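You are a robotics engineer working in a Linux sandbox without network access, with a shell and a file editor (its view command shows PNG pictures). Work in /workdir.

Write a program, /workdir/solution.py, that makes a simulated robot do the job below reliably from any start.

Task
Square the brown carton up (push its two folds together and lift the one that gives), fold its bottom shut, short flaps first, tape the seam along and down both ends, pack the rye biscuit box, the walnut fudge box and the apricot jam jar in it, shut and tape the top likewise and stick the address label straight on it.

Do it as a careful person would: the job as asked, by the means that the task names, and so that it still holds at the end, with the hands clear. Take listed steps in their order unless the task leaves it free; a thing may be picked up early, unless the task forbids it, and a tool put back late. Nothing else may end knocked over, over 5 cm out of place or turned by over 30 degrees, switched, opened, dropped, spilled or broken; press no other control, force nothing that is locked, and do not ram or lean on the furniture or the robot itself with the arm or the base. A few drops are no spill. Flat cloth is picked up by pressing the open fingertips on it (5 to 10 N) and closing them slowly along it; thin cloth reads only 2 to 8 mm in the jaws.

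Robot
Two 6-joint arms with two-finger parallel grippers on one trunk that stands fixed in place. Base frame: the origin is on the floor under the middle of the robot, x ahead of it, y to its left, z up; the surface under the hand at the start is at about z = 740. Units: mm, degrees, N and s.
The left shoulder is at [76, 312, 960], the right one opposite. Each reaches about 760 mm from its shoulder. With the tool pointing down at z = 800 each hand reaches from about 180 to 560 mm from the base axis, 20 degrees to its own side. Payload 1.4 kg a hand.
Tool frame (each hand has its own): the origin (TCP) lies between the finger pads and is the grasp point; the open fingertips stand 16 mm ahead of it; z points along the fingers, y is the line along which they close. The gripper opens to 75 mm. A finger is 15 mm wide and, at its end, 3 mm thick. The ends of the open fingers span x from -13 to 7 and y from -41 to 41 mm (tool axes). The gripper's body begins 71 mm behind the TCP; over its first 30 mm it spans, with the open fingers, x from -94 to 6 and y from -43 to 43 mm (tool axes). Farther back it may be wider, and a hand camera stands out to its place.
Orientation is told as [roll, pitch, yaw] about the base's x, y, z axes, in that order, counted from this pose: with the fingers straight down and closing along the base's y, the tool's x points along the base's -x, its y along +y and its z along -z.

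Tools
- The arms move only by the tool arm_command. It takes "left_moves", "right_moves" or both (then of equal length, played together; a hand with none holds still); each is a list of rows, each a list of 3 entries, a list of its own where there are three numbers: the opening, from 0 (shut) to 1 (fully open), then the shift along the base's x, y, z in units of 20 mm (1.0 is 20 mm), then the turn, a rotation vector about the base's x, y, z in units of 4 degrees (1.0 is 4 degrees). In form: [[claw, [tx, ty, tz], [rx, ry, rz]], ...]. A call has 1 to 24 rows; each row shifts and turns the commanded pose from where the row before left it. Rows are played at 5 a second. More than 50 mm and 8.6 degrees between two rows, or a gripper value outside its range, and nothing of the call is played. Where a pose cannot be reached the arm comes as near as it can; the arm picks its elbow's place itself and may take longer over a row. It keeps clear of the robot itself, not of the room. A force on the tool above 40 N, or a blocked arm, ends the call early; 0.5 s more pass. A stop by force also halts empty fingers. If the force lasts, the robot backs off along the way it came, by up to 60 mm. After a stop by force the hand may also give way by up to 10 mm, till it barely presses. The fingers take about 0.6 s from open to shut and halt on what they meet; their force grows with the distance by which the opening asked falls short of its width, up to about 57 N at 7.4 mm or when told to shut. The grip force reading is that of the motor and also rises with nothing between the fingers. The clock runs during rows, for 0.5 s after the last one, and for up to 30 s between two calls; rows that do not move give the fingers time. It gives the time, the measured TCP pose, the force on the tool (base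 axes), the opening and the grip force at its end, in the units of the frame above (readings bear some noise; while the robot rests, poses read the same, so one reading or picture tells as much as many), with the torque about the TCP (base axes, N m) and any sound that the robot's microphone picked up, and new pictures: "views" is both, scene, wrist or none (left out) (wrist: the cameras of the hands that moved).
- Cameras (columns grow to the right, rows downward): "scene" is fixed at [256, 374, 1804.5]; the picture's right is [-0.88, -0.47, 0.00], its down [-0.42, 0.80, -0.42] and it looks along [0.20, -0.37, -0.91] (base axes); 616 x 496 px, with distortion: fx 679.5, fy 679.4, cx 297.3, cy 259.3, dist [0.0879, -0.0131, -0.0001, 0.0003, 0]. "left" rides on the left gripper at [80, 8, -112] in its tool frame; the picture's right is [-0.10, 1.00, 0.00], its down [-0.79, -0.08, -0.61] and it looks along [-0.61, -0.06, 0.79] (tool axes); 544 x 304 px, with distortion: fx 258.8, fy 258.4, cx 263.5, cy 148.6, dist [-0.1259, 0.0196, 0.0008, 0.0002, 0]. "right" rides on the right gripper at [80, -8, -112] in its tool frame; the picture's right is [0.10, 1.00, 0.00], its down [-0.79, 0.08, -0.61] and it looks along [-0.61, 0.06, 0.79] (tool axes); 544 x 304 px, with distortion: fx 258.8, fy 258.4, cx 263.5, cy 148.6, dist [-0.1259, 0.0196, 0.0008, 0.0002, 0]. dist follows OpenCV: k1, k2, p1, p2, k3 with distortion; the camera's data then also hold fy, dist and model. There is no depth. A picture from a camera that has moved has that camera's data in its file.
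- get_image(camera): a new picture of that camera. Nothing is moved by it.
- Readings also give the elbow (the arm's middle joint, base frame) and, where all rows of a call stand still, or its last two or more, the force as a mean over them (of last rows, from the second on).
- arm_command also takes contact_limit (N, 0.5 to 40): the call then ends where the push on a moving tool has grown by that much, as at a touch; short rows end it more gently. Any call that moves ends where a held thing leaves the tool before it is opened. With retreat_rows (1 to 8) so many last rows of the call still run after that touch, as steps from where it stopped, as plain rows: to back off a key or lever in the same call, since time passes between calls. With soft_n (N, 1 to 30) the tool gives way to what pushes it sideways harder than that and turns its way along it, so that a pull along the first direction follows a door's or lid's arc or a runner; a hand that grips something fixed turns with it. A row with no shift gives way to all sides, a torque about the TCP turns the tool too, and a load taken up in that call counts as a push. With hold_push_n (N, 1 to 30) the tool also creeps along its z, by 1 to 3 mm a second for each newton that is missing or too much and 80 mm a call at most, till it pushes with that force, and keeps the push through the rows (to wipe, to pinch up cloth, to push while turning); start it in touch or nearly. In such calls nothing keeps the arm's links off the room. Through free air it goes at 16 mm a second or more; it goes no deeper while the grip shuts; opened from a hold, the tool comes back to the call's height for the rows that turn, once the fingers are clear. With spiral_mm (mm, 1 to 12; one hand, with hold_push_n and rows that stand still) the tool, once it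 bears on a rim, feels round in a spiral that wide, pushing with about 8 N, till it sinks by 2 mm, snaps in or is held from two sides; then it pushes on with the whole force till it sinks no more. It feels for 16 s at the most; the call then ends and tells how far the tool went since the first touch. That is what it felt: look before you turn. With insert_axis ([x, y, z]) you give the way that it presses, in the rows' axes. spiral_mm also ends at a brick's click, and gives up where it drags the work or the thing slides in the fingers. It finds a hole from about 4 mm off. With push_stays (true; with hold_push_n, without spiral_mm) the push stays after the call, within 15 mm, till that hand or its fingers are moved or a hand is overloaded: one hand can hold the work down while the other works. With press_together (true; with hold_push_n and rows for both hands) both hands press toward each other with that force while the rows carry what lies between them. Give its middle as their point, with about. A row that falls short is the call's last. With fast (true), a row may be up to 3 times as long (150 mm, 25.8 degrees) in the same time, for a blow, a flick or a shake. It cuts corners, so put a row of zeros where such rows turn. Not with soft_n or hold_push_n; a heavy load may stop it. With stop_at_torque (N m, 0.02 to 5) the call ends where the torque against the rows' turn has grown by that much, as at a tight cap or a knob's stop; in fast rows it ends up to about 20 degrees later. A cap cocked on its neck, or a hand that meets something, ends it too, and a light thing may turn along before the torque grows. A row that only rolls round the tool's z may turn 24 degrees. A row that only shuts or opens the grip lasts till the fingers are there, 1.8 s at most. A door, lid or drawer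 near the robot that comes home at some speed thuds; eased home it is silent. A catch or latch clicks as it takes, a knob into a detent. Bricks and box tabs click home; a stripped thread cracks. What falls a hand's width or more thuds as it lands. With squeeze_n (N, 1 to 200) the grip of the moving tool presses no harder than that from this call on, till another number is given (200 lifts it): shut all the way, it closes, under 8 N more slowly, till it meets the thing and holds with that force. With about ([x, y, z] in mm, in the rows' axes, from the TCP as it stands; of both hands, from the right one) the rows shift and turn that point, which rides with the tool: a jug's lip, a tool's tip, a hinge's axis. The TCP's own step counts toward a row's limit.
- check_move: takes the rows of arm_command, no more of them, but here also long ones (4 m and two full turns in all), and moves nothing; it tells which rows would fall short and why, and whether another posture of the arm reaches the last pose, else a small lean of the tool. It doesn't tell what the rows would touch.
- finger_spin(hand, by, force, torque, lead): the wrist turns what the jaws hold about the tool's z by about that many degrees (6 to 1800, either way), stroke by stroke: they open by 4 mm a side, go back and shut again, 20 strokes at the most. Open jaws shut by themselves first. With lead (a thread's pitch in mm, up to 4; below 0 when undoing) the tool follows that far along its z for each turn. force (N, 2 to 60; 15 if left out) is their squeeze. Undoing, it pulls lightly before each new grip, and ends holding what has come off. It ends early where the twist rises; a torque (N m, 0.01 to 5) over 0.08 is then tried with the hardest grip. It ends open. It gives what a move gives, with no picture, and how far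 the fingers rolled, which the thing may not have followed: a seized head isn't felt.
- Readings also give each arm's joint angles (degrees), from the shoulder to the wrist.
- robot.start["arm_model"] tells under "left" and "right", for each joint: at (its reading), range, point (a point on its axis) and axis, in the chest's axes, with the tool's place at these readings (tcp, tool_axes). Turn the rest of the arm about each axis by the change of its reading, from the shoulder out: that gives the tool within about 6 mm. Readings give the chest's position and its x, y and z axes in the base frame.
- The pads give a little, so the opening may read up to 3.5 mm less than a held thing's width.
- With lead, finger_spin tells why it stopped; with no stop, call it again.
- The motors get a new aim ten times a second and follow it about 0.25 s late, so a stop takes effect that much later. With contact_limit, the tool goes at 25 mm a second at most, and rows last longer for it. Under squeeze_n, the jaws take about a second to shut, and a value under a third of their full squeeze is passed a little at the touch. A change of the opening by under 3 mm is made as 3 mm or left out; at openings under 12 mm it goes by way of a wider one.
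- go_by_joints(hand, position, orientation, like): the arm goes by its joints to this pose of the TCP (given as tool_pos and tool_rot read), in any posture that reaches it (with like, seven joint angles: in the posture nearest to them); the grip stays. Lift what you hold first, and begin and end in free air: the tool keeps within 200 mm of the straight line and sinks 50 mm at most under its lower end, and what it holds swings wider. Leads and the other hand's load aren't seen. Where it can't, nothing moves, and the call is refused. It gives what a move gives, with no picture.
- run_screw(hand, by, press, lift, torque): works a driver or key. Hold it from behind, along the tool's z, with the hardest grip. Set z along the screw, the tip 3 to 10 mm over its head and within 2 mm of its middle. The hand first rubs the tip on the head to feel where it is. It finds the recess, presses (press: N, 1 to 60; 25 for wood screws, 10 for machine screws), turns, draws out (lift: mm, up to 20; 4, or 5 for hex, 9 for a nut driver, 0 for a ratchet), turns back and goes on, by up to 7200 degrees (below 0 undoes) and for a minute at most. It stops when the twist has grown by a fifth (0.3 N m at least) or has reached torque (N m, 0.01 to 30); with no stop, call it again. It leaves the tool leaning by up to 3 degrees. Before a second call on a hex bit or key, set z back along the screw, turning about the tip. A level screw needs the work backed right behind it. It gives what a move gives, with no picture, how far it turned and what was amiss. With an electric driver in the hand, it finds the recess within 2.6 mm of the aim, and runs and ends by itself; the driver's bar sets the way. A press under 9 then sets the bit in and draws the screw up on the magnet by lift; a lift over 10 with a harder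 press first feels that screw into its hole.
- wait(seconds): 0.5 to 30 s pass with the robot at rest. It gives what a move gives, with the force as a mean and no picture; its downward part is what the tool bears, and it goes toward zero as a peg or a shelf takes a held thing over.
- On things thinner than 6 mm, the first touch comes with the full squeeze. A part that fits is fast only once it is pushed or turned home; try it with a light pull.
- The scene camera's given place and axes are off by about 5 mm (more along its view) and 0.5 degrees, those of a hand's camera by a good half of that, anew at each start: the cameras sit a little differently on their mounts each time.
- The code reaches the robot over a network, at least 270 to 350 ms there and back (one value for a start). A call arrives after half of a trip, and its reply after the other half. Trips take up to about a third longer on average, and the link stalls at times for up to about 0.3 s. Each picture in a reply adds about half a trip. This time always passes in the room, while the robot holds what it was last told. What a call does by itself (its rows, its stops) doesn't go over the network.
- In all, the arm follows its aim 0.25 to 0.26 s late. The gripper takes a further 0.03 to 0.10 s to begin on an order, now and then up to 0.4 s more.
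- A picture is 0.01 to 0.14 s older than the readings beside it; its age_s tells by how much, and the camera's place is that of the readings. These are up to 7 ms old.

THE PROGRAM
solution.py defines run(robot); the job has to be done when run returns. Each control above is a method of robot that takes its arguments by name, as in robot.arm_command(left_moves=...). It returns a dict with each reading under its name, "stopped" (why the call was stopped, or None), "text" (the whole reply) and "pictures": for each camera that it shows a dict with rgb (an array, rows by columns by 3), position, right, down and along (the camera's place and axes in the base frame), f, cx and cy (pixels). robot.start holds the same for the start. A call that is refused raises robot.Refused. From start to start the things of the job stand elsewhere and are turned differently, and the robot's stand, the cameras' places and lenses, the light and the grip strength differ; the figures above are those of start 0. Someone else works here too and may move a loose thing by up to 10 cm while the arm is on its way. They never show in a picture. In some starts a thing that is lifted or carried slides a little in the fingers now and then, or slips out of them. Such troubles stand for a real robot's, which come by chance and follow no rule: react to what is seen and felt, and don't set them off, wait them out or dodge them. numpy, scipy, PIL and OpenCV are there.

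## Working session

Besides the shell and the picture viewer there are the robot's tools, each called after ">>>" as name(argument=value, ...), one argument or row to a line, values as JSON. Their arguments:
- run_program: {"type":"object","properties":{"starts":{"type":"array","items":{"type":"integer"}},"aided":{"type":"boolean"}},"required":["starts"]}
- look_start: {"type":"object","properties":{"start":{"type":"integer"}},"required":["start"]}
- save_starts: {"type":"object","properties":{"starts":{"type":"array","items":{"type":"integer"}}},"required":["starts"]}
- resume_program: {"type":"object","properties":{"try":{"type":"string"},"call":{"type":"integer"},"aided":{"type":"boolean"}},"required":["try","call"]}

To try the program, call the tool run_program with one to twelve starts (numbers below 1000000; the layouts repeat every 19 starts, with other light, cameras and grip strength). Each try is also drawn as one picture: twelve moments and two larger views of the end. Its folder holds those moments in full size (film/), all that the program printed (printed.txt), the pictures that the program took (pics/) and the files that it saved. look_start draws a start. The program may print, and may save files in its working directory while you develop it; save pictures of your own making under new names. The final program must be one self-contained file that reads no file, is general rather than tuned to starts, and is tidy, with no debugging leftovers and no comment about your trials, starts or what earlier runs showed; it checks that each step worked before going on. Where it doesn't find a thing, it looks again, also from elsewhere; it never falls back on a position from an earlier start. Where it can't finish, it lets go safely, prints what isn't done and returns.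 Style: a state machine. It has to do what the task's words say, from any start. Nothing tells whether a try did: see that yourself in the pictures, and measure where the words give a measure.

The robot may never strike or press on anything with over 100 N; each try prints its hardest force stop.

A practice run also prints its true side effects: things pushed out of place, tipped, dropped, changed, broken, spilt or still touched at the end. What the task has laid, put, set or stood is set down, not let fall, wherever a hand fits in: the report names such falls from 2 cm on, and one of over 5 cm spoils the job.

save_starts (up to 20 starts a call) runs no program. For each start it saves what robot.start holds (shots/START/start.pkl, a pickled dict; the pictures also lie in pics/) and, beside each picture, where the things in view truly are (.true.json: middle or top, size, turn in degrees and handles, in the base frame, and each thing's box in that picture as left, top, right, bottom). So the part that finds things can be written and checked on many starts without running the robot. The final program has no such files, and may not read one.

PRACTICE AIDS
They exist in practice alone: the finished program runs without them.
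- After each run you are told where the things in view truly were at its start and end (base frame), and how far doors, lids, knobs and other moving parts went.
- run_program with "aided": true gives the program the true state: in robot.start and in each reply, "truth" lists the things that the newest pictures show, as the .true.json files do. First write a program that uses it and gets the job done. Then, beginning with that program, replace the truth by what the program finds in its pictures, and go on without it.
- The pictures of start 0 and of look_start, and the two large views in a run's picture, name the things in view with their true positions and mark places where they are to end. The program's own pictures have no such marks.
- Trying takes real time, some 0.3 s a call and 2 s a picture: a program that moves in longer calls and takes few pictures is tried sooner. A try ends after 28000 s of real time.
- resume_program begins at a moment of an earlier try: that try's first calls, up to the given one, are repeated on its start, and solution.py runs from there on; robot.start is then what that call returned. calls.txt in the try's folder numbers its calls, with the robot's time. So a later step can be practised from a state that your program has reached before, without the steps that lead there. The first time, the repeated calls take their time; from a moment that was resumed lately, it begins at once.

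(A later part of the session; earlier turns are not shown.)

>>> run_program(
  starts=[14,36,23,1,9,0],
  aided=true,
)

```text
start 14: the program ran to its end; ended at 191 s after 70 calls; force stops 1, the hardest at 46 N; side effects: parcel label feed is still touched; picture: runs/105_start14/film.png
truly, at the start (base frame, mm): brown carton middle [344.0, 83.0, 742.0], turned -83.0 degrees; rye biscuit box middle [333.0, 250.0, 760.0], turned -179.0 degrees; brown carton inside top [297.0, 78.0, 818.0], turned -83.0 degrees; walnut fudge box middle [223.0, 294.0, 758.0], turned -80.0 degrees; apricot jam jar middle [456.0, 313.0, 765.0], turned -113.0 degrees; address label middle [401.0, -246.0, 815.0], turned -87.0 degrees; brown carton back bottom flap middle [271.0, -76.0, 751.0], turned to 0.0 degrees (shut 90.0, open 0.0); brown carton back wall middle [362.0, -65.0, 751.0], turned to 178.0 degrees (shut 90.0, open 0.0); brown carton front bottom flap middle [253.0, 73.0, 742.0], turned to 0.0 degrees (shut 90.0, open 0.0); brown carton left bottom flap middle [254.0, 98.0, 748.0], turned to 0.0 degrees (shut 90.0, open 0.0); brown carton left wall middle [341.0, 108.0, 748.0], turned to 2.0 degrees (shut 90.0, open 0.0); brown carton back top flap middle [453.0, -54.0, 751.0], turned to 0.0 degrees (shut 90.0, open 0.0); brown carton left top flap middle [428.0, 119.0, 748.0], turned to 0.0 degrees (shut 90.0, open 0.0); brown carton front top flap middle [435.0, 94.0, 742.0], turned to 0.0 degrees (shut 90.0, open 0.0); label feeder middle [431.0, -244.0, 777.0], turned -87.0 degrees; parcel leaflet middle [669.0, -6.0, 873.0], turned -94.0 degrees
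truly, at the end (base frame, mm): brown carton middle [362.0, 97.0, 742.0], turned -77.0 degrees; rye biscuit box middle [324.0, 314.0, 760.0], turned -173.0 degrees; brown carton inside top [316.0, 87.0, 818.0], turned -77.0 degrees; walnut fudge box middle [223.0, 294.0, 758.0], turned -80.0 degrees; apricot jam jar middle [456.0, 313.0, 765.0], turned -113.0 degrees; address label middle [401.0, -246.0, 815.0], turned -87.0 degrees; label feeder middle [431.0, -244.0, 777.0], turned -87.0 degrees; brown carton left wall middle [356.0, 122.0, 748.0], turned to 2.0 degrees (shut 90.0, open 0.0); brown carton left bottom flap middle [271.0, 102.0, 748.0], turned to 0.0 degrees (shut 90.0, open 0.0); brown carton right wall middle [401.0, -74.0, 744.0], turned to 2.0 degrees (shut 90.0, open 0.0); brown carton right bottom flap middle [316.0, -93.0, 744.0], turned to 0.0 degrees (shut 90.0, open 0.0); brown carton back wall middle [396.0, -49.0, 751.0], turned to 178.0 degrees (shut 90.0, open 0.0); brown carton front bottom flap middle [273.0, 77.0, 742.0], turned to 0.1 degrees (shut 90.0, open 0.0); brown carton back bottom flap middle [307.0, -69.0, 751.0], turned to 0.0 degrees (shut 90.0, open 0.0); brown carton left top flap middle [441.0, 141.0, 748.0], turned to 0.0 degrees (shut 90.0, open 0.0); brown carton back top flap middle [485.0, -28.0, 751.0], turned to 0.0 degrees (shut 90.0, open 0.0)
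truly, parts that move: brown carton back bottom flap turns from 90 (shut) to 0 (open) degrees: 0 at the start, 0 to 0 on the way, 0 at the end; brown carton back wall turns from 90 (shut) to 0 (open) degrees: 178 at the start, 178 to 178 on the way, 178 at the end; brown carton front bottom flap turns from 90 (shut) to 0 (open) degrees: 0 at the start, 0 to 0.1 on the way, 0.1 at the end; brown carton left bottom flap turns from 90 (shut) to 0 (open) degrees: 0 at the start, 0 to 0 on the way, 0 at the end; brown carton left wall turns from 90 (shut) to 0 (open) degrees: 2 at the start, 2 to 2 on the way, 2 at the end; brown carton back top flap turns from 90 (shut) to 0 (open) degrees: 0 at the start, 0 to 0 on the way, 0 at the end; brown carton left top flap turns from 90 (shut) to 0 (open) degrees: 0 at the start, 0 to 0 on the way, 0 at the end; brown carton front top flap turns from 90 (shut) to 0 (open) degrees: 0 at the start, 0 to 0.1 on the way, 0.1 at the end
 survey fl(8,1) fe(6,-2) gu(4,1) ry(10,0) wa(10,1) ap(10,-1)
== 40 make_room bot (81s)
== 40 push_aside bot (92s)
 [47] look rye bis ok true(324,314,-173) err(9,-1,0) l31/44 s24/51
 [47] look walnut  ok true(223,294,-80) err(9,2,0) l3/3 s41/41
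 [47] look apricot ok true(456,313,-113) err(9,-1,0) l32/36 s10/15
== 47 make_room bot (107s)
 [55] look flat ca ok true(346,83,-82) err(9,-4,0) s115/176 l67/82 r67/87
== 55 make_room bot (127s)
 [63] look flat ca ok true(362,97,-77) err(9,-4,0) s116/181 l70/86 r76/84
== 63 make_room bot (145s)
== 63 square bot (145s)
 [68] look flat ca ok true(362,97,-77) err(9,-4,0) s50/106 l78/105 r76/141
   [69] ['stopped in row 3 (right hand): the force on the tool passed its limit at 46 N (the readings are from after the']
TROUBLE square Blocked('stopped in row 3 (right hand): the force on the tool passed its limit at 46 N (the readings are from after the stop); the commanded pose is now the measured one') touched = self.play({hand: track + track[-1:] * rest for hand, track i
 [70]  true(362,97,-77)

start 36: the program ran to its end; ended at 212 s after 81 calls; force stops 0; side effects: none; picture: runs/105_start36/film.png
truly, at the start (base frame, mm): rye biscuit box middle [431.0, 424.0, 760.0], turned -55.0 degrees; brown carton inside top [365.0, 142.0, 818.0], turned -121.0 degrees; walnut fudge box middle [281.0, 378.0, 758.0], turned 2.0 degrees; apricot jam jar middle [532.0, 348.0, 765.0], turned -98.0 degrees; address label middle [481.0, -161.0, 815.0], turned -89.0 degrees; brown carton back bottom flap middle [250.0, 36.0, 751.0], turned to 0.0 degrees (shut 90.0, open 0.0); brown carton back wall middle [328.0, -11.0, 751.0], turned to 178.0 degrees (shut 90.0, open 0.0); brown carton back top flap middle [407.0, -58.0, 751.0], turned to 0.0 degrees (shut 90.0, open 0.0); brown carton front bottom flap middle [327.0, 165.0, 742.0], turned to 0.0 degrees (shut 90.0, open 0.0); brown carton left bottom flap middle [343.0, 184.0, 748.0], turned to 0.0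 degrees (shut 90.0, open 0.0); brown carton left wall middle [418.0, 139.0, 748.0], turned to 2.0 degrees (shut 90.0, open 0.0); brown carton front top flap middle [483.0, 71.0, 742.0], turned to 0.0 degrees (shut 90.0, open 0.0); brown carton left top flap middle [493.0, 95.0, 748.0], turned to 0.0 degrees (shut 90.0, open 0.0); label feeder middle [512.0, -160.0, 777.0], turned -89.0 degrees; red tape gun middle [418.0, -348.0, 769.0], turned -13.0 degrees
truly, at the end (base frame, mm): brown carton middle [352.0, -6.0, 742.0], turned -108.0 degrees; rye biscuit box middle [431.0, 424.0, 760.0], turned -55.0 degrees; brown carton inside top [307.0, 8.0, 818.0], turned -108.0 degrees; walnut fudge box middle [281.0, 378.0, 758.0], turned 2.0 degrees; apricot jam jar middle [532.0, 348.0, 765.0], turned -98.0 degrees; address label middle [481.0, -161.0, 815.0], turned -89.0 degrees; brown carton back bottom flap middle [225.0, -102.0, 820.0], turned to 1.1 degrees (shut 90.0, open 0.0); brown carton back wall middle [312.0, -130.0, 821.0], turned to 149.8 degrees (shut 90.0, open 0.0); brown carton left bottom flap middle [280.0, 55.0, 783.0], turned to 0.0 degrees (shut 90.0, open 0.0); brown carton left wall middle [363.0, 28.0, 783.0], turned to 30.2 degrees (shut 90.0, open 0.0); brown carton right bottom flap middle [218.0, -137.0, 780.0], turned to -0.0 degrees (shut 90.0, open 0.0); brown carton back top flap middle [399.0, -157.0, 821.0], turned to 0.0 degrees (shut 90.0, open 0.0); brown carton front bottom flap middle [265.0, 22.0, 742.0], turned to 0.0 degrees (shut 90.0, open 0.0); brown carton left top flap middle [446.0, 1.0, 783.0], turned to 0.0 degrees (shut 90.0, open 0.0); brown carton front top flap middle [439.0, -34.0, 742.0], turned to 0.6 degrees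 (shut 90.0, open 0.0); label feeder middle [512.0, -160.0, 777.0], turned -89.0 degrees
truly, parts that move: brown carton back bottom flap turns from 90 (shut) to 0 (open) degrees: 0 at the start, 0 to 1.2 on the way, 1.1 at the end; brown carton back wall turns from 90 (shut) to 0 (open) degrees: 178 at the start, 85 to 178 on the way, 149.8 at the end; brown carton back top flap turns from 90 (shut) to 0 (open) degrees: 0 at the start, 0 to 0 on the way, 0 at the end; brown carton front bottom flap turns from 90 (shut) to 0 (open) degrees: 0 at the start, 0 to 0 on the way, 0 at the end; brown carton left bottom flap turns from 90 (shut) to 0 (open) degrees: 0 at the start, 0 to 0 on the way, 0 at the end; brown carton left wall turns from 90 (shut) to 0 (open) degrees: 2 at the start, 2 to 95 on the way, 30.2 at the end; brown carton front top flap turns from 90 (shut) to 0 (open) degrees: 0 at the start, 0 to 0.6 on the way, 0.6 at the end; brown carton left top flap turns from 90 (shut) to 0 (open) degrees: 0 at the start, 0 to 0 on the way, 0 at the end
 survey fl(-9,0) fe(-9,0) gu(-8,1) ry(-10,-1) wa(-10,-1) ap(-11,-1)
== 37 make_room bot (80s)
== 37 square bot (81s)
 [42] look flat ca ok true(405,118,-121) err(-10,1,0) s167/209 l90/121 r76/104
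  shows lying carton 0.67
  shows flat carton 0.26
 [67] look lying c ok true(404,119,-123,28,0) err(-11,1,0,4,0) s156/229 l13/72 r46/74
== 67 overbend bot (136s)
== 77 stand_up bot (157s)
 [80] look lying c NO true(352,-6,-108,-,1) err(-40,0,-15,-,-1) s69/211 r0/101 s85/212 s79/214 r0/54
TROUBLE stand_up Trouble('the carton is not to be seen') st=j.state; j.step(); s.keep()
 [81]  true(352,-6,-108,-,1)

start 23: the program ran to its end; ended at 301 s after 141 calls; force stops 0; side effects: none; picture: runs/105_start23/film.png
truly, at the start (base frame, mm): brown carton middle [410.0, 197.0, 742.0], turned -85.0 degrees; rye biscuit box middle [388.0, 397.0, 760.0], turned 87.0 degrees; brown carton inside top [363.0, 193.0, 818.0], turned -85.0 degrees; walnut fudge box middle [269.0, 373.0, 758.0], turned 120.0 degrees; apricot jam jar middle [472.0, 416.0, 765.0], turned -69.0 degrees; address label middle [440.0, -148.0, 815.0], turned -90.0 degrees; brown carton back bottom flap middle [332.0, 40.0, 751.0], turned to 0.0 degrees (shut 90.0, open 0.0); brown carton back wall middle [423.0, 48.0, 751.0], turned to 178.0 degrees (shut 90.0, open 0.0); brown carton front bottom flap middle [319.0, 189.0, 742.0], turned to 0.0 degrees (shut 90.0, open 0.0); brown carton left bottom flap middle [321.0, 215.0, 748.0], turned to 0.0 degrees (shut 90.0, open 0.0); brown carton left wall middle [408.0, 222.0, 748.0], turned to 2.0 degrees (shut 90.0, open 0.0); label feeder middle [471.0, -148.0, 777.0], turned -90.0 degrees; brown carton back top flap middle [514.0, 56.0, 751.0], turned to 0.0 degrees (shut 90.0, open 0.0); brown carton left top flap middle [495.0, 230.0, 748.0], turned to 0.0 degrees (shut 90.0, open 0.0); brown carton front top flap middle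 [501.0, 205.0, 742.0], turned to 0.0 degrees (shut 90.0, open 0.0); red tape gun middle [397.0, -347.0, 769.0], turned 11.0 degrees
truly, at the end (base frame, mm): brown carton middle [321.0, 68.0, 742.0], turned -80.0 degrees; rye biscuit box middle [388.0, 397.0, 760.0], turned 87.0 degrees; brown carton inside top [275.0, 60.0, 818.0], turned -80.0 degrees; walnut fudge box middle [269.0, 373.0, 758.0], turned 120.0 degrees; apricot jam jar middle [472.0, 416.0, 765.0], turned -69.0 degrees; address label middle [460.0, -203.0, 815.0], turned -80.0 degrees; brown carton back bottom flap middle [255.0, -79.0, 816.0], turned to 0.0 degrees (shut 90.0, open 0.0); brown carton back wall middle [345.0, -63.0, 816.0], turned to 152.1 degrees (shut 90.0, open 0.0); brown carton right bottom flap middle [265.0, -112.0, 777.0], turned to 0.4 degrees (shut 90.0, open 0.0); brown carton left bottom flap middle [229.0, 86.0, 781.0], turned to 0.0 degrees (shut 90.0, open 0.0); brown carton front bottom flap middle [232.0, 52.0, 742.0], turned to 0.1 degrees (shut 90.0, open 0.0); brown carton left wall middle [315.0, 102.0, 781.0], turned to 27.9 degrees (shut 90.0, open 0.0); brown carton back top flap middle [435.0, -46.0, 816.0], turned to 0.3 degrees (shut 90.0, open 0.0); brown carton left top flap middle [401.0, 117.0, 781.0], turned to 0.1 degrees (shut 90.0, open 0.0); brown carton front top flap middle [411.0, 84.0, 742.0], turned to 0.3 degrees (shut 90.0, open 0.0); label feeder middle [490.0, -198.0, 777.0], turned -80.0 degrees
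truly, parts that move: brown carton back bottom flap turns from 90 (shut) to 0 (open) degrees: 0 at the start, 0 to 0 on the way, 0 at the end; brown carton back wall turns from 90 (shut) to 0 (open) degrees: 178 at the start, 84 to 178 on the way, 152.1 at the end; brown carton front bottom flap turns from 90 (shut) to 0 (open) degrees: 0 at the start, 0 to 0.2 on the way, 0.1 at the end; brown carton left bottom flap turns from 90 (shut) to 0 (open) degrees: 0 at the start, 0 to 0 on the way, 0 at the end; brown carton left wall turns from 90 (shut) to 0 (open) degrees: 2 at the start, 2 to 96 on the way, 27.9 at the end; brown carton back top flap turns from 90 (shut) to 0 (open) degrees: 0 at the start, 0 to 0.3 on the way, 0.3 at the end; brown carton left top flap turns from 90 (shut) to 0 (open) degrees: 0 at the start, 0 to 0.1 on the way, 0.1 at the end; brown carton front top flap turns from 90 (shut) to 0 (open) degrees: 0 at the start, 0 to 0.3 on the way, 0.3 at the end
 survey fl(12,-5) fe(2,-7) gu(-4,-4) ry(16,-5) wa(17,-3) ap(16,-8)
== 37 make_room bot (72s)
 [46] look flat ca ok true(358,183,-91) err(12,-8,-1) s84/111 l72/79 r17/104
== 46 make_room bot (101s)
== 46 square bot (101s)
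 [51] look flat ca ok true(358,183,-91) err(11,-6,-1) s158/202 l96/125 r99/211
== 68 square bot (129s)
 [73] look flat ca ok true(347,158,-90) err(13,16,-1) s72/205 l44/124 r66/224
== 73 square bot (136s)
 [78] look flat ca ok true(347,158,-90) err(12,14,-1) s72/213 l44/125 r64/216
== 82 square bot (146s)
 [87] look flat ca ok true(347,158,-90) err(12,-5,-1) s146/215 l88/124 r106/201
== 87 square bot (152s)
 [92] look flat ca ok true(347,158,-90) err(12,-5,-1) s153/213 l77/114 r87/191
== 103 square bot (175s)
 [108] look flat ca ok true(327,123,-84) err(11,-4,-1) s69/214 l35/113 r49/193 s133/214 s130/214 l71/108
== 108 square bot (180s)
 [113] look flat ca ok true(327,123,-84) err(11,-5,-1) s138/214 l67/102 r98/200
  shows lying carton 0.58
  shows flat carton 0.2
 [128] look lying c ok true(329,124,-85,30,0) err(10,-3,-2,2,0) s129/196 l0/97 r70/101
== 128 overbend bot (211s)
== 137 stand_up bot (229s)
 [140] look lying c NO true(321,68,-80,-,0) err(23,-37,-7,-,0) s34/172 r17/125
TROUBLE stand_up Trouble('the carton is not to be seen') st=j.state; j.step(); s.keep()
 [141]  true(321,68,-80,-,0)

start 1: the program ran to its end; ended at 271 s after 102 calls; force stops 0; side effects: none; picture: runs/105_start1/film.png
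truly, at the start (base frame, mm): rye biscuit box middle [361.0, 370.0, 760.0], turned 61.0 degrees; brown carton inside top [299.0, 126.0, 818.0], turned -119.0 degrees; walnut fudge box middle [221.0, 379.0, 758.0], turned -113.0 degrees; apricot jam jar middle [464.0, 309.0, 765.0], turned -80.0 degrees; address label middle [389.0, -215.0, 815.0], turned -92.0 degrees; brown carton back wall middle [267.0, -28.0, 751.0], turned to 178.0 degrees (shut 90.0, open 0.0); brown carton back bottom flap middle [188.0, 16.0, 751.0], turned to 0.0 degrees (shut 90.0, open 0.0); brown carton back top flap middle [347.0, -72.0, 751.0], turned to 0.0 degrees (shut 90.0, open 0.0); brown carton left wall middle [353.0, 125.0, 748.0], turned to 2.0 degrees (shut 90.0, open 0.0); brown carton front bottom flap middle [261.0, 147.0, 742.0], turned to 0.0 degrees (shut 90.0, open 0.0); brown carton left bottom flap middle [276.0, 167.0, 748.0], turned to 0.0 degrees (shut 90.0, open 0.0); brown carton front top flap middle [420.0, 59.0, 742.0], turned to 0.0 degrees (shut 90.0, open 0.0); brown carton left top flap middle [429.0, 82.0, 748.0], turned to 0.0 degrees (shut 90.0, open 0.0); label feeder middle [419.0, -216.0, 777.0], turned -92.0 degrees; parcel leaflet middle [653.0, 90.0, 873.0], turned -90.0 degrees; red tape gun middle [320.0, -387.0, 769.0], turned -2.0 degrees
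truly, at the end (base frame, mm): rye biscuit box middle [362.0, 372.0, 760.0], turned 61.0 degrees; brown carton inside top [310.0, 102.0, 818.0], turned -104.0 degrees; walnut fudge box middle [221.0, 379.0, 758.0], turned -113.0 degrees; apricot jam jar middle [464.0, 309.0, 765.0], turned -80.0 degrees; address label middle [389.0, -215.0, 815.0], turned -92.0 degrees; brown carton back bottom flap middle [236.0, -12.0, 823.0], turned to 0.0 degrees (shut 90.0, open 0.0); brown carton back wall middle [324.0, -34.0, 823.0], turned to 149.1 degrees (shut 90.0, open 0.0); brown carton right bottom flap middle [231.0, -48.0, 781.0], turned to 0.0 degrees (shut 90.0, open 0.0); brown carton back top flap middle [413.0, -57.0, 823.0], turned to 0.0 degrees (shut 90.0, open 0.0); brown carton right top flap middle [400.0, -91.0, 781.0], turned to 1.5 degrees (shut 90.0, open 0.0); brown carton left bottom flap middle [280.0, 147.0, 784.0], turned to 0.0 degrees (shut 90.0, open 0.0); brown carton left wall middle [365.0, 126.0, 784.0], turned to 30.9 degrees (shut 90.0, open 0.0); brown carton front bottom flap middle [267.0, 113.0, 743.0], turned to 1.2 degrees (shut 90.0, open 0.0); brown carton left top flap middle [450.0, 104.0, 784.0], turned to 0.0 degrees (shut 90.0, open 0.0); brown carton front top flap middle [444.0, 68.0, 742.0], turned to 0.2 degrees (shut 90.0, open 0.0); label feeder middle [419.0, -216.0, 777.0], turned -92.0 degrees
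truly, parts that move: brown carton back wall turns from 90 (shut) to 0 (open) degrees: 178 at the start, 81.4 to 178 on the way, 149.1 at the end; brown carton back bottom flap turns from 90 (shut) to 0 (open) degrees: 0 at the start, 0 to 0 on the way, 0 at the end; brown carton back top flap turns from 90 (shut) to 0 (open) degrees: 0 at the start, 0 to 0 on the way, 0 at the end; brown carton left wall turns from 90 (shut) to 0 (open) degrees: 2 at the start, 2 to 98.6 on the way, 30.9 at the end; brown carton front bottom flap turns from 90 (shut) to 0 (open) degrees: 0 at the start, 0 to 1.5 on the way, 1.2 at the end; brown carton left bottom flap turns from 90 (shut) to 0 (open) degrees: 0 at the start, 0 to 0 on the way, 0 at the end; brown carton front top flap turns from 90 (shut) to 0 (open) degrees: 0 at the start, 0 to 0.2 on the way, 0.2 at the end; brown carton left top flap turns from 90 (shut) to 0 (open) degrees: 0 at the start, 0 to 0 on the way, 0 at the end
 survey fl(7,1) fe(4,1) gu(2,3) ry(7,0) wa(8,1) ap(6,0)
== 37 make_room bot (78s)
== 37 push_aside bot (88s)
 [44] look rye bis ok true(361,370,61) err(7,1,-1) l54/62 s25/34
 [44] look walnut  ok true(221,379,-113) err(7,0,-1) l4/11 s31/32
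 [44] look apricot ok true(464,309,-80) err(7,1,0) l0/3 s0/21 s12/21 l6/7 s15/21
== 44 make_room bot (102s)
 [52] look flat ca ok true(359,140,-110) err(5,0,0) s120/223 l68/78 r73/102
== 52 make_room bot (126s)
 [60] look flat ca ok true(389,178,-113) err(5,-1,-1) s124/203 l66/79 r71/82
== 60 make_room bot (144s)
== 60 square bot (144s)
 [65] look flat ca ok true(389,178,-113) err(6,0,-1) s146/220 l96/158 r79/113
  shows lying carton 0.59
  shows flat carton 0.21
 [88] look lying c ok true(387,178,-115,31,0) err(6,1,0,1,0) s144/222 l13/38 r30/85
== 88 overbend bot (190s)
== 98 stand_up bot (212s)
 [101] look lying c NO true(387,178,-115,31,0) err(-57,-135,0,48,0) s32/151 r6/191 s44/147 s45/145 r1/208 r30/57
TROUBLE stand_up Trouble('the carton is not to be seen') st=j.state; j.step(); s.keep()
 [102]  true(387,178,-115,-,0)

start 9: the program ran to its end; ended at 223 s after 87 calls; force stops 0; side effects: none; picture: runs/105_start9/film.png
truly, at the start (base frame, mm): brown carton middle [470.0, 184.0, 742.0], turned -83.0 degrees; rye biscuit box middle [464.0, 438.0, 760.0], turned -89.0 degrees; brown carton inside top [423.0, 178.0, 818.0], turned -83.0 degrees; walnut fudge box middle [321.0, 403.0, 758.0], turned 153.0 degrees; apricot jam jar middle [556.0, 411.0, 765.0], turned -73.0 degrees; address label middle [525.0, -125.0, 815.0], turned -99.0 degrees; brown carton back bottom flap middle [399.0, 24.0, 751.0], turned to 0.0 degrees (shut 90.0, open 0.0); brown carton left bottom flap middle [380.0, 198.0, 748.0], turned to 0.0 degrees (shut 90.0, open 0.0); brown carton front bottom flap middle [379.0, 172.0, 742.0], turned to 0.0 degrees (shut 90.0, open 0.0); brown carton back wall middle [489.0, 36.0, 751.0], turned to 178.0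 degrees (shut 90.0, open 0.0); brown carton left wall middle [467.0, 209.0, 748.0], turned to 2.0 degrees (shut 90.0, open 0.0); label feeder middle [556.0, -129.0, 777.0], turned -99.0 degrees; brown carton back top flap middle [580.0, 47.0, 751.0], turned to 0.0 degrees (shut 90.0, open 0.0); brown carton left top flap middle [554.0, 220.0, 748.0], turned to 0.0 degrees (shut 90.0, open 0.0); brown carton front top flap middle [561.0, 196.0, 742.0], turned to 0.0 degrees (shut 90.0, open 0.0); red tape gun middle [462.0, -321.0, 769.0], turned 9.0 degrees
truly, at the end (base frame, mm): brown carton middle [458.0, 155.0, 742.0], turned -91.0 degrees; rye biscuit box middle [464.0, 438.0, 760.0], turned -89.0 degrees; brown carton inside top [410.0, 156.0, 818.0], turned -91.0 degrees; walnut fudge box middle [321.0, 403.0, 758.0], turned 153.0 degrees; apricot jam jar middle [556.0, 411.0, 765.0], turned -73.0 degrees; address label middle [522.0, -130.0, 815.0], turned -95.0 degrees; brown carton back bottom flap middle [363.0, 30.0, 824.0], turned to 0.0 degrees (shut 90.0, open 0.0); brown carton back wall middle [455.0, 28.0, 824.0], turned to 148.4 degrees (shut 90.0, open 0.0); brown carton right bottom flap middle [367.0, -8.0, 781.0], turned to 0.0 degrees (shut 90.0, open 0.0); brown carton left bottom flap middle [371.0, 194.0, 785.0], turned to 0.0 degrees (shut 90.0, open 0.0); brown carton back top flap middle [546.0, 26.0, 824.0], turned to 0.0 degrees (shut 90.0, open 0.0); brown carton front bottom flap middle [366.0, 157.0, 742.0], turned to 1.1 degrees (shut 90.0, open 0.0); brown carton left wall middle [458.0, 192.0, 785.0], turned to 31.6 degrees (shut 90.0, open 0.0); brown carton right top flap middle [541.0, -11.0, 782.0], turned to 0.7 degrees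 (shut 90.0, open 0.0); brown carton left top flap middle [546.0, 190.0, 785.0], turned to 0.0 degrees (shut 90.0, open 0.0); brown carton front top flap middle [549.0, 153.0, 742.0], turned to 0.4 degrees (shut 90.0, open 0.0)
truly, parts that move: brown carton back bottom flap turns from 90 (shut) to 0 (open) degrees: 0 at the start, 0 to 0 on the way, 0 at the end; brown carton left bottom flap turns from 90 (shut) to 0 (open) degrees: 0 at the start, 0 to 0 on the way, 0 at the end; brown carton front bottom flap turns from 90 (shut) to 0 (open) degrees: 0 at the start, 0 to 1.1 on the way, 1.1 at the end; brown carton back wall turns from 90 (shut) to 0 (open) degrees: 178 at the start, 78.9 to 178 on the way, 148.4 at the end; brown carton left wall turns from 90 (shut) to 0 (open) degrees: 2 at the start, 2 to 101.1 on the way, 31.6 at the end; brown carton back top flap turns from 90 (shut) to 0 (open) degrees: 0 at the start, 0 to 0 on the way, 0 at the end; brown carton left top flap turns from 90 (shut) to 0 (open) degrees: 0 at the start, 0 to 0 on the way, 0 at the end; brown carton front top flap turns from 90 (shut) to 0 (open) degrees: 0 at the start, 0 to 0.4 on the way, 0.4 at the end
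 survey fl(8,-8) fe(-1,-10) gu(-5,-6) ry(14,-9) wa(14,-6) ap(12,-12)
== 36 make_room bot (72s)
 [45] look flat ca ok true(461,196,-94) err(8,-10,-1) s43/74 l71/84 r81/89
== 45 make_room bot (100s)
== 45 square bot (100s)
 [50] look flat ca ok true(461,196,-94) err(7,-10,-1) s105/164 l84/110 r107/210
  shows lying carton 0.48
  shows flat carton 0.17
 [74] look lying c ok true(461,193,-94,29,0) err(7,-8,-2,2,0) s118/216 l0/79 r69/98
== 74 overbend bot (150s)
== 83 stand_up bot (174s)
 [86] look lying c NO true(458,155,-91,-,0) err(-3,-89,-5,-,0) s50/189 r16/148 s59/214 s57/210 r29/232 r21/57
TROUBLE stand_up Trouble('the carton is not to be seen') st=j.state; j.step(); s.keep()
 [87]  true(458,155,-91,-,0)

start 0: the program ran to its end; ended at 322 s after 132 calls; force stops 0; side effects: none; picture: runs/105_start0/film.png
truly, at the start (base frame, mm): brown carton middle [464.0, -26.0, 742.0], turned -94.0 degrees; rye biscuit box middle [474.0, 175.0, 760.0], turned -97.0 degrees; brown carton inside top [417.0, -23.0, 818.0], turned -94.0 degrees; walnut fudge box middle [352.0, 171.0, 758.0], turned -72.0 degrees; apricot jam jar middle [603.0, 167.0, 765.0], turned -63.0 degrees; address label middle [590.0, -358.0, 815.0], turned -83.0 degrees; brown carton back bottom flap middle [364.0, -169.0, 751.0], turned to 0.0 degrees (shut 90.0, open 0.0); brown carton back wall middle [455.0, -175.0, 751.0], turned to 178.0 degrees (shut 90.0, open 0.0); brown carton front bottom flap middle [373.0, -20.0, 742.0], turned to 0.0 degrees (shut 90.0, open 0.0); brown carton left bottom flap middle [379.0, 5.0, 748.0], turned to 0.0 degrees (shut 90.0, open 0.0); brown carton back top flap middle [546.0, -181.0, 751.0], turned to 0.0 degrees (shut 90.0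, open 0.0); brown carton left wall middle [466.0, 0.0, 748.0], turned to 2.0 degrees (shut 90.0, open 0.0); brown carton front top flap middle [555.0, -31.0, 742.0], turned to 0.0 degrees (shut 90.0, open 0.0); brown carton left top flap middle [553.0, -6.0, 748.0], turned to 0.0 degrees (shut 90.0, open 0.0); label feeder middle [621.0, -355.0, 777.0], turned -83.0 degrees; red tape gun middle [463.0, -523.0, 769.0], turned 8.0 degrees
truly, at the end (base frame, mm): brown carton middle [348.0, -41.0, 869.0], turned -40.0 degrees; rye biscuit box middle [474.0, 175.0, 760.0], turned -98.0 degrees; brown carton inside top [398.0, 17.0, 916.0], turned -40.0 degrees; walnut fudge box middle [352.0, 171.0, 758.0], turned -72.0 degrees; apricot jam jar middle [603.0, 167.0, 765.0], turned -63.0 degrees; address label middle [590.0, -358.0, 815.0], turned -83.0 degrees; brown carton front bottom flap middle [348.0, -42.0, 960.0], turned to -0.6 degrees (shut 90.0, open 0.0); brown carton back bottom flap middle [495.0, -60.0, 960.0], turned to 11.2 degrees (shut 90.0, open 0.0); brown carton left bottom flap middle [348.0, 19.0, 956.0], turned to -0.8 degrees (shut 90.0, open 0.0); brown carton right bottom flap middle [499.0, -120.0, 956.0], turned to -7.2 degrees (shut 90.0, open 0.0); brown carton right wall middle [500.0, -115.0, 869.0], turned to 34.2 degrees (shut 90.0, open 0.0); brown carton left wall middle [348.0, 19.0, 869.0], turned to 34.2 degrees (shut 90.0, open 0.0); brown carton back wall middle [499.0, -55.0, 869.0], turned to 145.8 degrees (shut 90.0, open 0.0); brown carton right top flap middle [499.0, -118.0, 782.0], turned to -5.0 degrees (shut 90.0, open 0.0); brown carton front top flap middle [348.0, -41.0, 778.0], turned to 0.1 degrees (shut 90.0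, open 0.0); brown carton left top flap middle [348.0, 19.0, 782.0], turned to -0.5 degrees (shut 90.0, open 0.0)
truly, parts that move: brown carton back bottom flap turns from 90 (shut) to 0 (open) degrees: 0 at the start, -13.4 to 40.5 on the way, 11.2 at the end; brown carton back wall turns from 90 (shut) to 0 (open) degrees: 178 at the start, 84.7 to 178 on the way, 145.8 at the end; brown carton front bottom flap turns from 90 (shut) to 0 (open) degrees: 0 at the start, -7.7 to 0.5 on the way, -0.6 at the end; brown carton left bottom flap turns from 90 (shut) to 0 (open) degrees: 0 at the start, -1.7 to 8.6 on the way, -0.8 at the end; brown carton back top flap turns from 90 (shut) to 0 (open) degrees: 0 at the start, -0.7 to 8.9 on the way, 0.7 at the end; brown carton left wall turns from 90 (shut) to 0 (open) degrees: 2 at the start, 2 to 95.3 on the way, 34.2 at the end; brown carton front top flap turns from 90 (shut) to 0 (open) degrees: 0 at the start, -8.4 to 2.5 on the way, 0.1 at the end; brown carton left top flap turns from 90 (shut) to 0 (open) degrees: 0 at the start, -2.6 to 0.1 on the way, -0.5 at the end
 survey fl(11,6) fe(14,8) gu(15,7) ry(9,6) wa(9,3) ap(7,7)
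== 38 make_room bot (74s)
== 38 square bot (75s)
 [43] look flat ca ok true(464,-26,-94) err(11,7,1) s129/178 l88/121 r97/168
  shows lying carton 0.6
  shows flat carton 0.24
 [69] look lying c ok true(459,-20,-97,32,-) err(11,7,1,2,-) s141/225 l12/68 r59/80
== 69 overbend bot (128s)
== 78 stand_up bot (147s)
 [81] look lying c ok true(447,-71,-100,-,0) err(10,9,0,-,1) s105/220 r44/212
== 88 place_carton bot (174s)
 [94] look bottom ok true(428,-7,138,-37,-1,-5,12,0) err(13,6,1,-3,-1,1,-2,-3) s132/343 r74/177 l110/256
== 101 place_carton bot (195s)
 [106] look bottom ok true(440,-6,144,-58,1,-8,11,-1) err(12,7,0,1,0,0,1,-1) s67/396 r22/187 l64/231 s158/353 s153/356 r63/184
== 113 place_carton bot (214s)
 [118] look bottom ok true(442,2,146,-59,1,-7,11,-1) err(11,7,0,1,0,-1,0,-1) s158/351 r88/195 l119/221
== 125 place_carton bot (230s)
 [130] look bottom ok true(424,-49,140,-56,-1,-7,11,-1) err(12,7,0,0,1,-2,0,-2) s185/397 r54/165 l108/198
== 130 spread bot (237s)
TROUBLE spread Trouble('the right arm finds no free way') self.arms.travel(hand, pose, self.world.blocks(*but), **options)
 [132]  true(424,-49,140,-56,-1,-7,11,-1) l(11,0,114)F(5,-1,-3) r(-77,-116,80)F(0,1,0)
```

```bash
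cd /workdir; ls; ls dev src; wc -l src/*.py; cat dev/harness.py
```

```text
dev
pics
runs
shots
solution.py
src
st
start0
v
dev:
__pycache__
cal1.py
cal2.py
cal3.py
cam.py
camerr.py
col.py
colr.py
dry.py
ed.py
fake.py
fitk.py
flap.py
fold.py
gs.py
gun.py
harness.py
kin.py
lay.pkl
lay.py
layouts.py
lib.py
mklay.py
p.py
pinch.py
plan.py
probe.py
see.py
sheet.py
sq.py
srch.py
t.py
tab.py
tab2.py
turn.py
x1.py
x2.py
x3.py
x4.py
x_fold.py
y1.py
y10.py
y11.py
y12.py
y13.py
y14.py
y2.py
y3.py
y4.py
y5.py
y6.py
y7.py
y8.py
y9.py
z.py

src:
a_arms.py
b_eyes.py
c_poses.py
d_job.py
  459 src/a_arms.py
  506 src/b_eyes.py
  200 src/c_poses.py
  539 src/d_job.py
 1704 total
"""development only: runs src/* with truth logging, a watchdog and saved states"""
import sys,os,signal,pickle,time,types,json,traceback,glob,numpy as np
np.set_printoptions(precision=1,suppress=True,linewidth=220)
FILES=('a_arms.py','b_eyes.py','c_poses.py','d_job.py')
def load(folder=None):
    m=types.ModuleType('prog'); sys.modules['prog']=m
    src=''.join(open('/workdir/src/'+f).read() for f in FILES); f=os.path.abspath('prog.py') if folder else '/workdir/v/prog.py'; open(f,'w').write(src)
    exec(compile(src,f,'exec'),m.__dict__); return m
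def I(v): return '('+','.join('-' if np.isnan(x) else str(int(round(x))) for x in v)+')'
class Spy:
    def __init__(s,r): s.r=r; s.start=r.start; s.Refused=r.Refused; s.n=0; s.T={}; s.fresh=set(); s.last=r.start; s.log=[]; s.take(r.start)
    def take(s,x):
        if 'left_tool_pos' in x: s.last=x
        if x.get('truth'):
            for t in x['truth']: s.T[t['name'].replace('brown carton ','')]=t
            s.fresh={t['name'].replace('brown carton ','') for t in x['truth']}
        return x
    def __getattr__(s,k):
        f=getattr(s.r,k)
        def g(**kw):
            if s.n>3000: raise SystemExit
            x=f(**kw); s.n+=1
            odd=[l for l in x['text'].split('\n') if l and not l.startswith(('time_s','left_','right_','chest','stops so far')) and 'joints allow' not in l and not l.startswith('heard: rip') and 'as much as was asked' not in l]
            if k!='get_image' and odd: print(f'   [{s.n}]',[l[:110] for l in odd])
            return s.take(x)
        return g
def watchdog(t):
    def boom(*a): traceback.print_stack(a[1]); print('WATCHDOG'); sys.stdout.flush(); os._exit(1)
    try: signal.signal(signal.SIGVTALRM,boom); signal.setitimer(signal.ITIMER_VIRTUAL,t)
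    except Exception as e: print('no watchdog',e)
NAMES={'flat carton':'brown carton','gun':'red tape gun','feeder':'label feeder'}
def true_state(P,T,fresh,name):
    """what the world's state of that name should be"""
    nan=np.nan; now=lambda k:T[k]['now'] if k in fresh else nan
    if name in P.RIM:
        F=[f'{x} {name} flap' for x in (('left','right','back','front') if name=='bottom' else ('right','left','back','front'))]
        ang=[T[k]['now'] for k in ('left wall','right wall') if k in fresh]+[180-T[k]['now'] for k in ('back wall',) if k in fresh]
        if 'brown carton' not in fresh: return np.full(8,nan)
        c=T['brown carton']; sk=(ang[0]-90 if ang else 0)*(1 if name=='bottom' else -1); seam=(c['yaw']+180)%360 if name=='bottom' else c['yaw']%360
        m=np.array(c['centre'])+P.seam_axes(seam)@[P.sin(sk),P.cos(sk),0]*76
        return np.array([*m[:2],seam,sk if ang else nan,*map(now,F)])
    k='brown carton' if 'carton' in name else NAMES.get(name,name)
    if k not in T: return np.full(5 if name=='lying carton' else 3,nan)
    o=[*T[k]['centre'][:2],T[k]['yaw']]
    return np.array(o+[now('right wall'),now('back bottom flap')] if name=='lying carton' else o)
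class Dev:
    """a job with the truth printed beside what it believes"""
    def __init__(s,robot,resume=None,cpu=400):
        watchdog(cpu); s.P=P=load('.'); s.r=r=Spy(robot); s.t0=time.time(); s.views=[]
        if resume:
            d=pickle.load(open(glob.glob(f'/workdir/runs/{resume[0]}*/state_{resume[1]}.pkl')[0],'rb')); s.j=j=d['job']; r.n=d['n']; r.T=d['T']; j.arms.robot=r
        else: s.j=j=P.Job(r)
        look,shoot,observe=P.Job.look,P.World.shoot,P.World.observe; s.seen=[]
        def looked(j,name,spread,views,*a,**k):
            s.seen=[]; before=j.world[name]; ok=look(j,name,spread,views,*a,**k); t=true_state(P,r.T,s.fresh,name); e=j.world[name]-t
            if len(t)==3: e[2]=P.wrap(e[2],180)*(name!=P.JAR)
            print(f' [{r.n}] look {name[:7]} {"ok" if ok else "NO"} true{I(t)} err{I(e)}',*s.seen[:6]); s.fresh=set(); s.views.append((r.n,name,spread,before,j.world[name],t,[s.pack(v) for v in views])); return ok
        def shot(w,c): v=shoot(w,c); s.fresh|=r.fresh; return v
        def observed(w,v,names,trial=False,**k):
            o=observe(w,v,names,trial,**k)
            if not trial: s.seen.append(v.camera[0]+'%d/%d'%o[names[0]])
            return o
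        play=P.Arms.play; log=open('log.txt','w')
        def played(a,tracks,**k):
            try: return play(a,tracks,**k)
            finally:
                M,o=(j.rim().axes,j.rim().middle) if j.end in j.world.things else (np.eye(3),0)
                log.write(f'{r.n} {j.state[:9]} t{a.reply["time_s"]:.0f}'+''.join(f' |{h[0]} {I((a.pose(h).p-o)@M)} e{I((a.pose(h).p-a.goal(h).p)@M)} F{I(a.force(h)@M)} g{a.gap(h):.0f}' for h in tracks)+' '+' '.join(l[7:] for l in a.reply['text'].split('\n') if l.startswith('heard'))+'\n'); log.flush()
        P.Arms.play=played
        shows=P.Job.shows
        def showed(j,name,*a): o=shows(j,name,*a); print('  shows',name,round(o,2)); return o
        P.Job.shows=showed
        s.fresh=set(); P.Job.look,P.World.shoot,P.World.observe=looked,shot,observed
    @staticmethod
    def pack(v): return (v.camera,dict(position=v.told.p,right=v.told.R[:,0],down=v.told.R[:,1],along=v.told.R[:,2],f=v.K[0,0],fy=v.K[1,1],cx=v.K[0,2],cy=v.K[1,2],dist=v.dist,rgb=v.rgb),{h:tuple(x) for h,x in v.readings.items()})
    def keep(s):
        a=s.j.arms; reply=a.reply; a.robot=None; a.reply={k:v for k,v in reply.items() if k not in('pictures','truth')}
        try: pickle.dump(dict(job=s.j,n=s.r.n,T=s.r.T),open(f'state_{s.r.n}.pkl','wb'))
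        finally: a.robot=s.r; a.reply=reply
    def tell(s,tag='',name=None):
        """the true state from a new scene picture"""
        j=s.j; P=s.P; r=s.r; r.get_image(camera='scene'); name=name or [k for k in j.world.things if k in P.RIM or 'carton' in k][0]
        o=f' [{r.n}] {tag} true{I(true_state(P,r.T,r.fresh,name))}'
        if name in P.RIM:
            k=j.rim(); o+=''.join(f' {h[0]}{I((j.arms.pose(h).p-k.middle)@k.axes)}F{I(j.arms.force(h)@k.axes)}' for h in P.HANDS)
        print(o)
    def run(s,until=(),most=60):
        j=s.j; P=s.P
        try:
            for _ in range(most):
                if j.state=='done' or j.state in until or (j.state,j.end) in until: break
                st=j.state; j.step(); s.keep()
                if st=='survey': print(' survey',*[k[:2]+I(j.world[k]-true_state(P,s.r.T,(),k))[:-1].rsplit(',',1)[0]+')' for k in j.world.things])
                print(f'== {s.r.n} {j.state} {j.end[:3]} ({time.time()-s.t0:.0f}s)')
        except P.Trouble as e: print('TROUBLE',j.state,repr(e)[:200],traceback.extract_tb(e.__traceback__)[-3:][0].line[:70]); s.tell()
        finally: pickle.dump(s.views,open('views.pkl','wb'))
```

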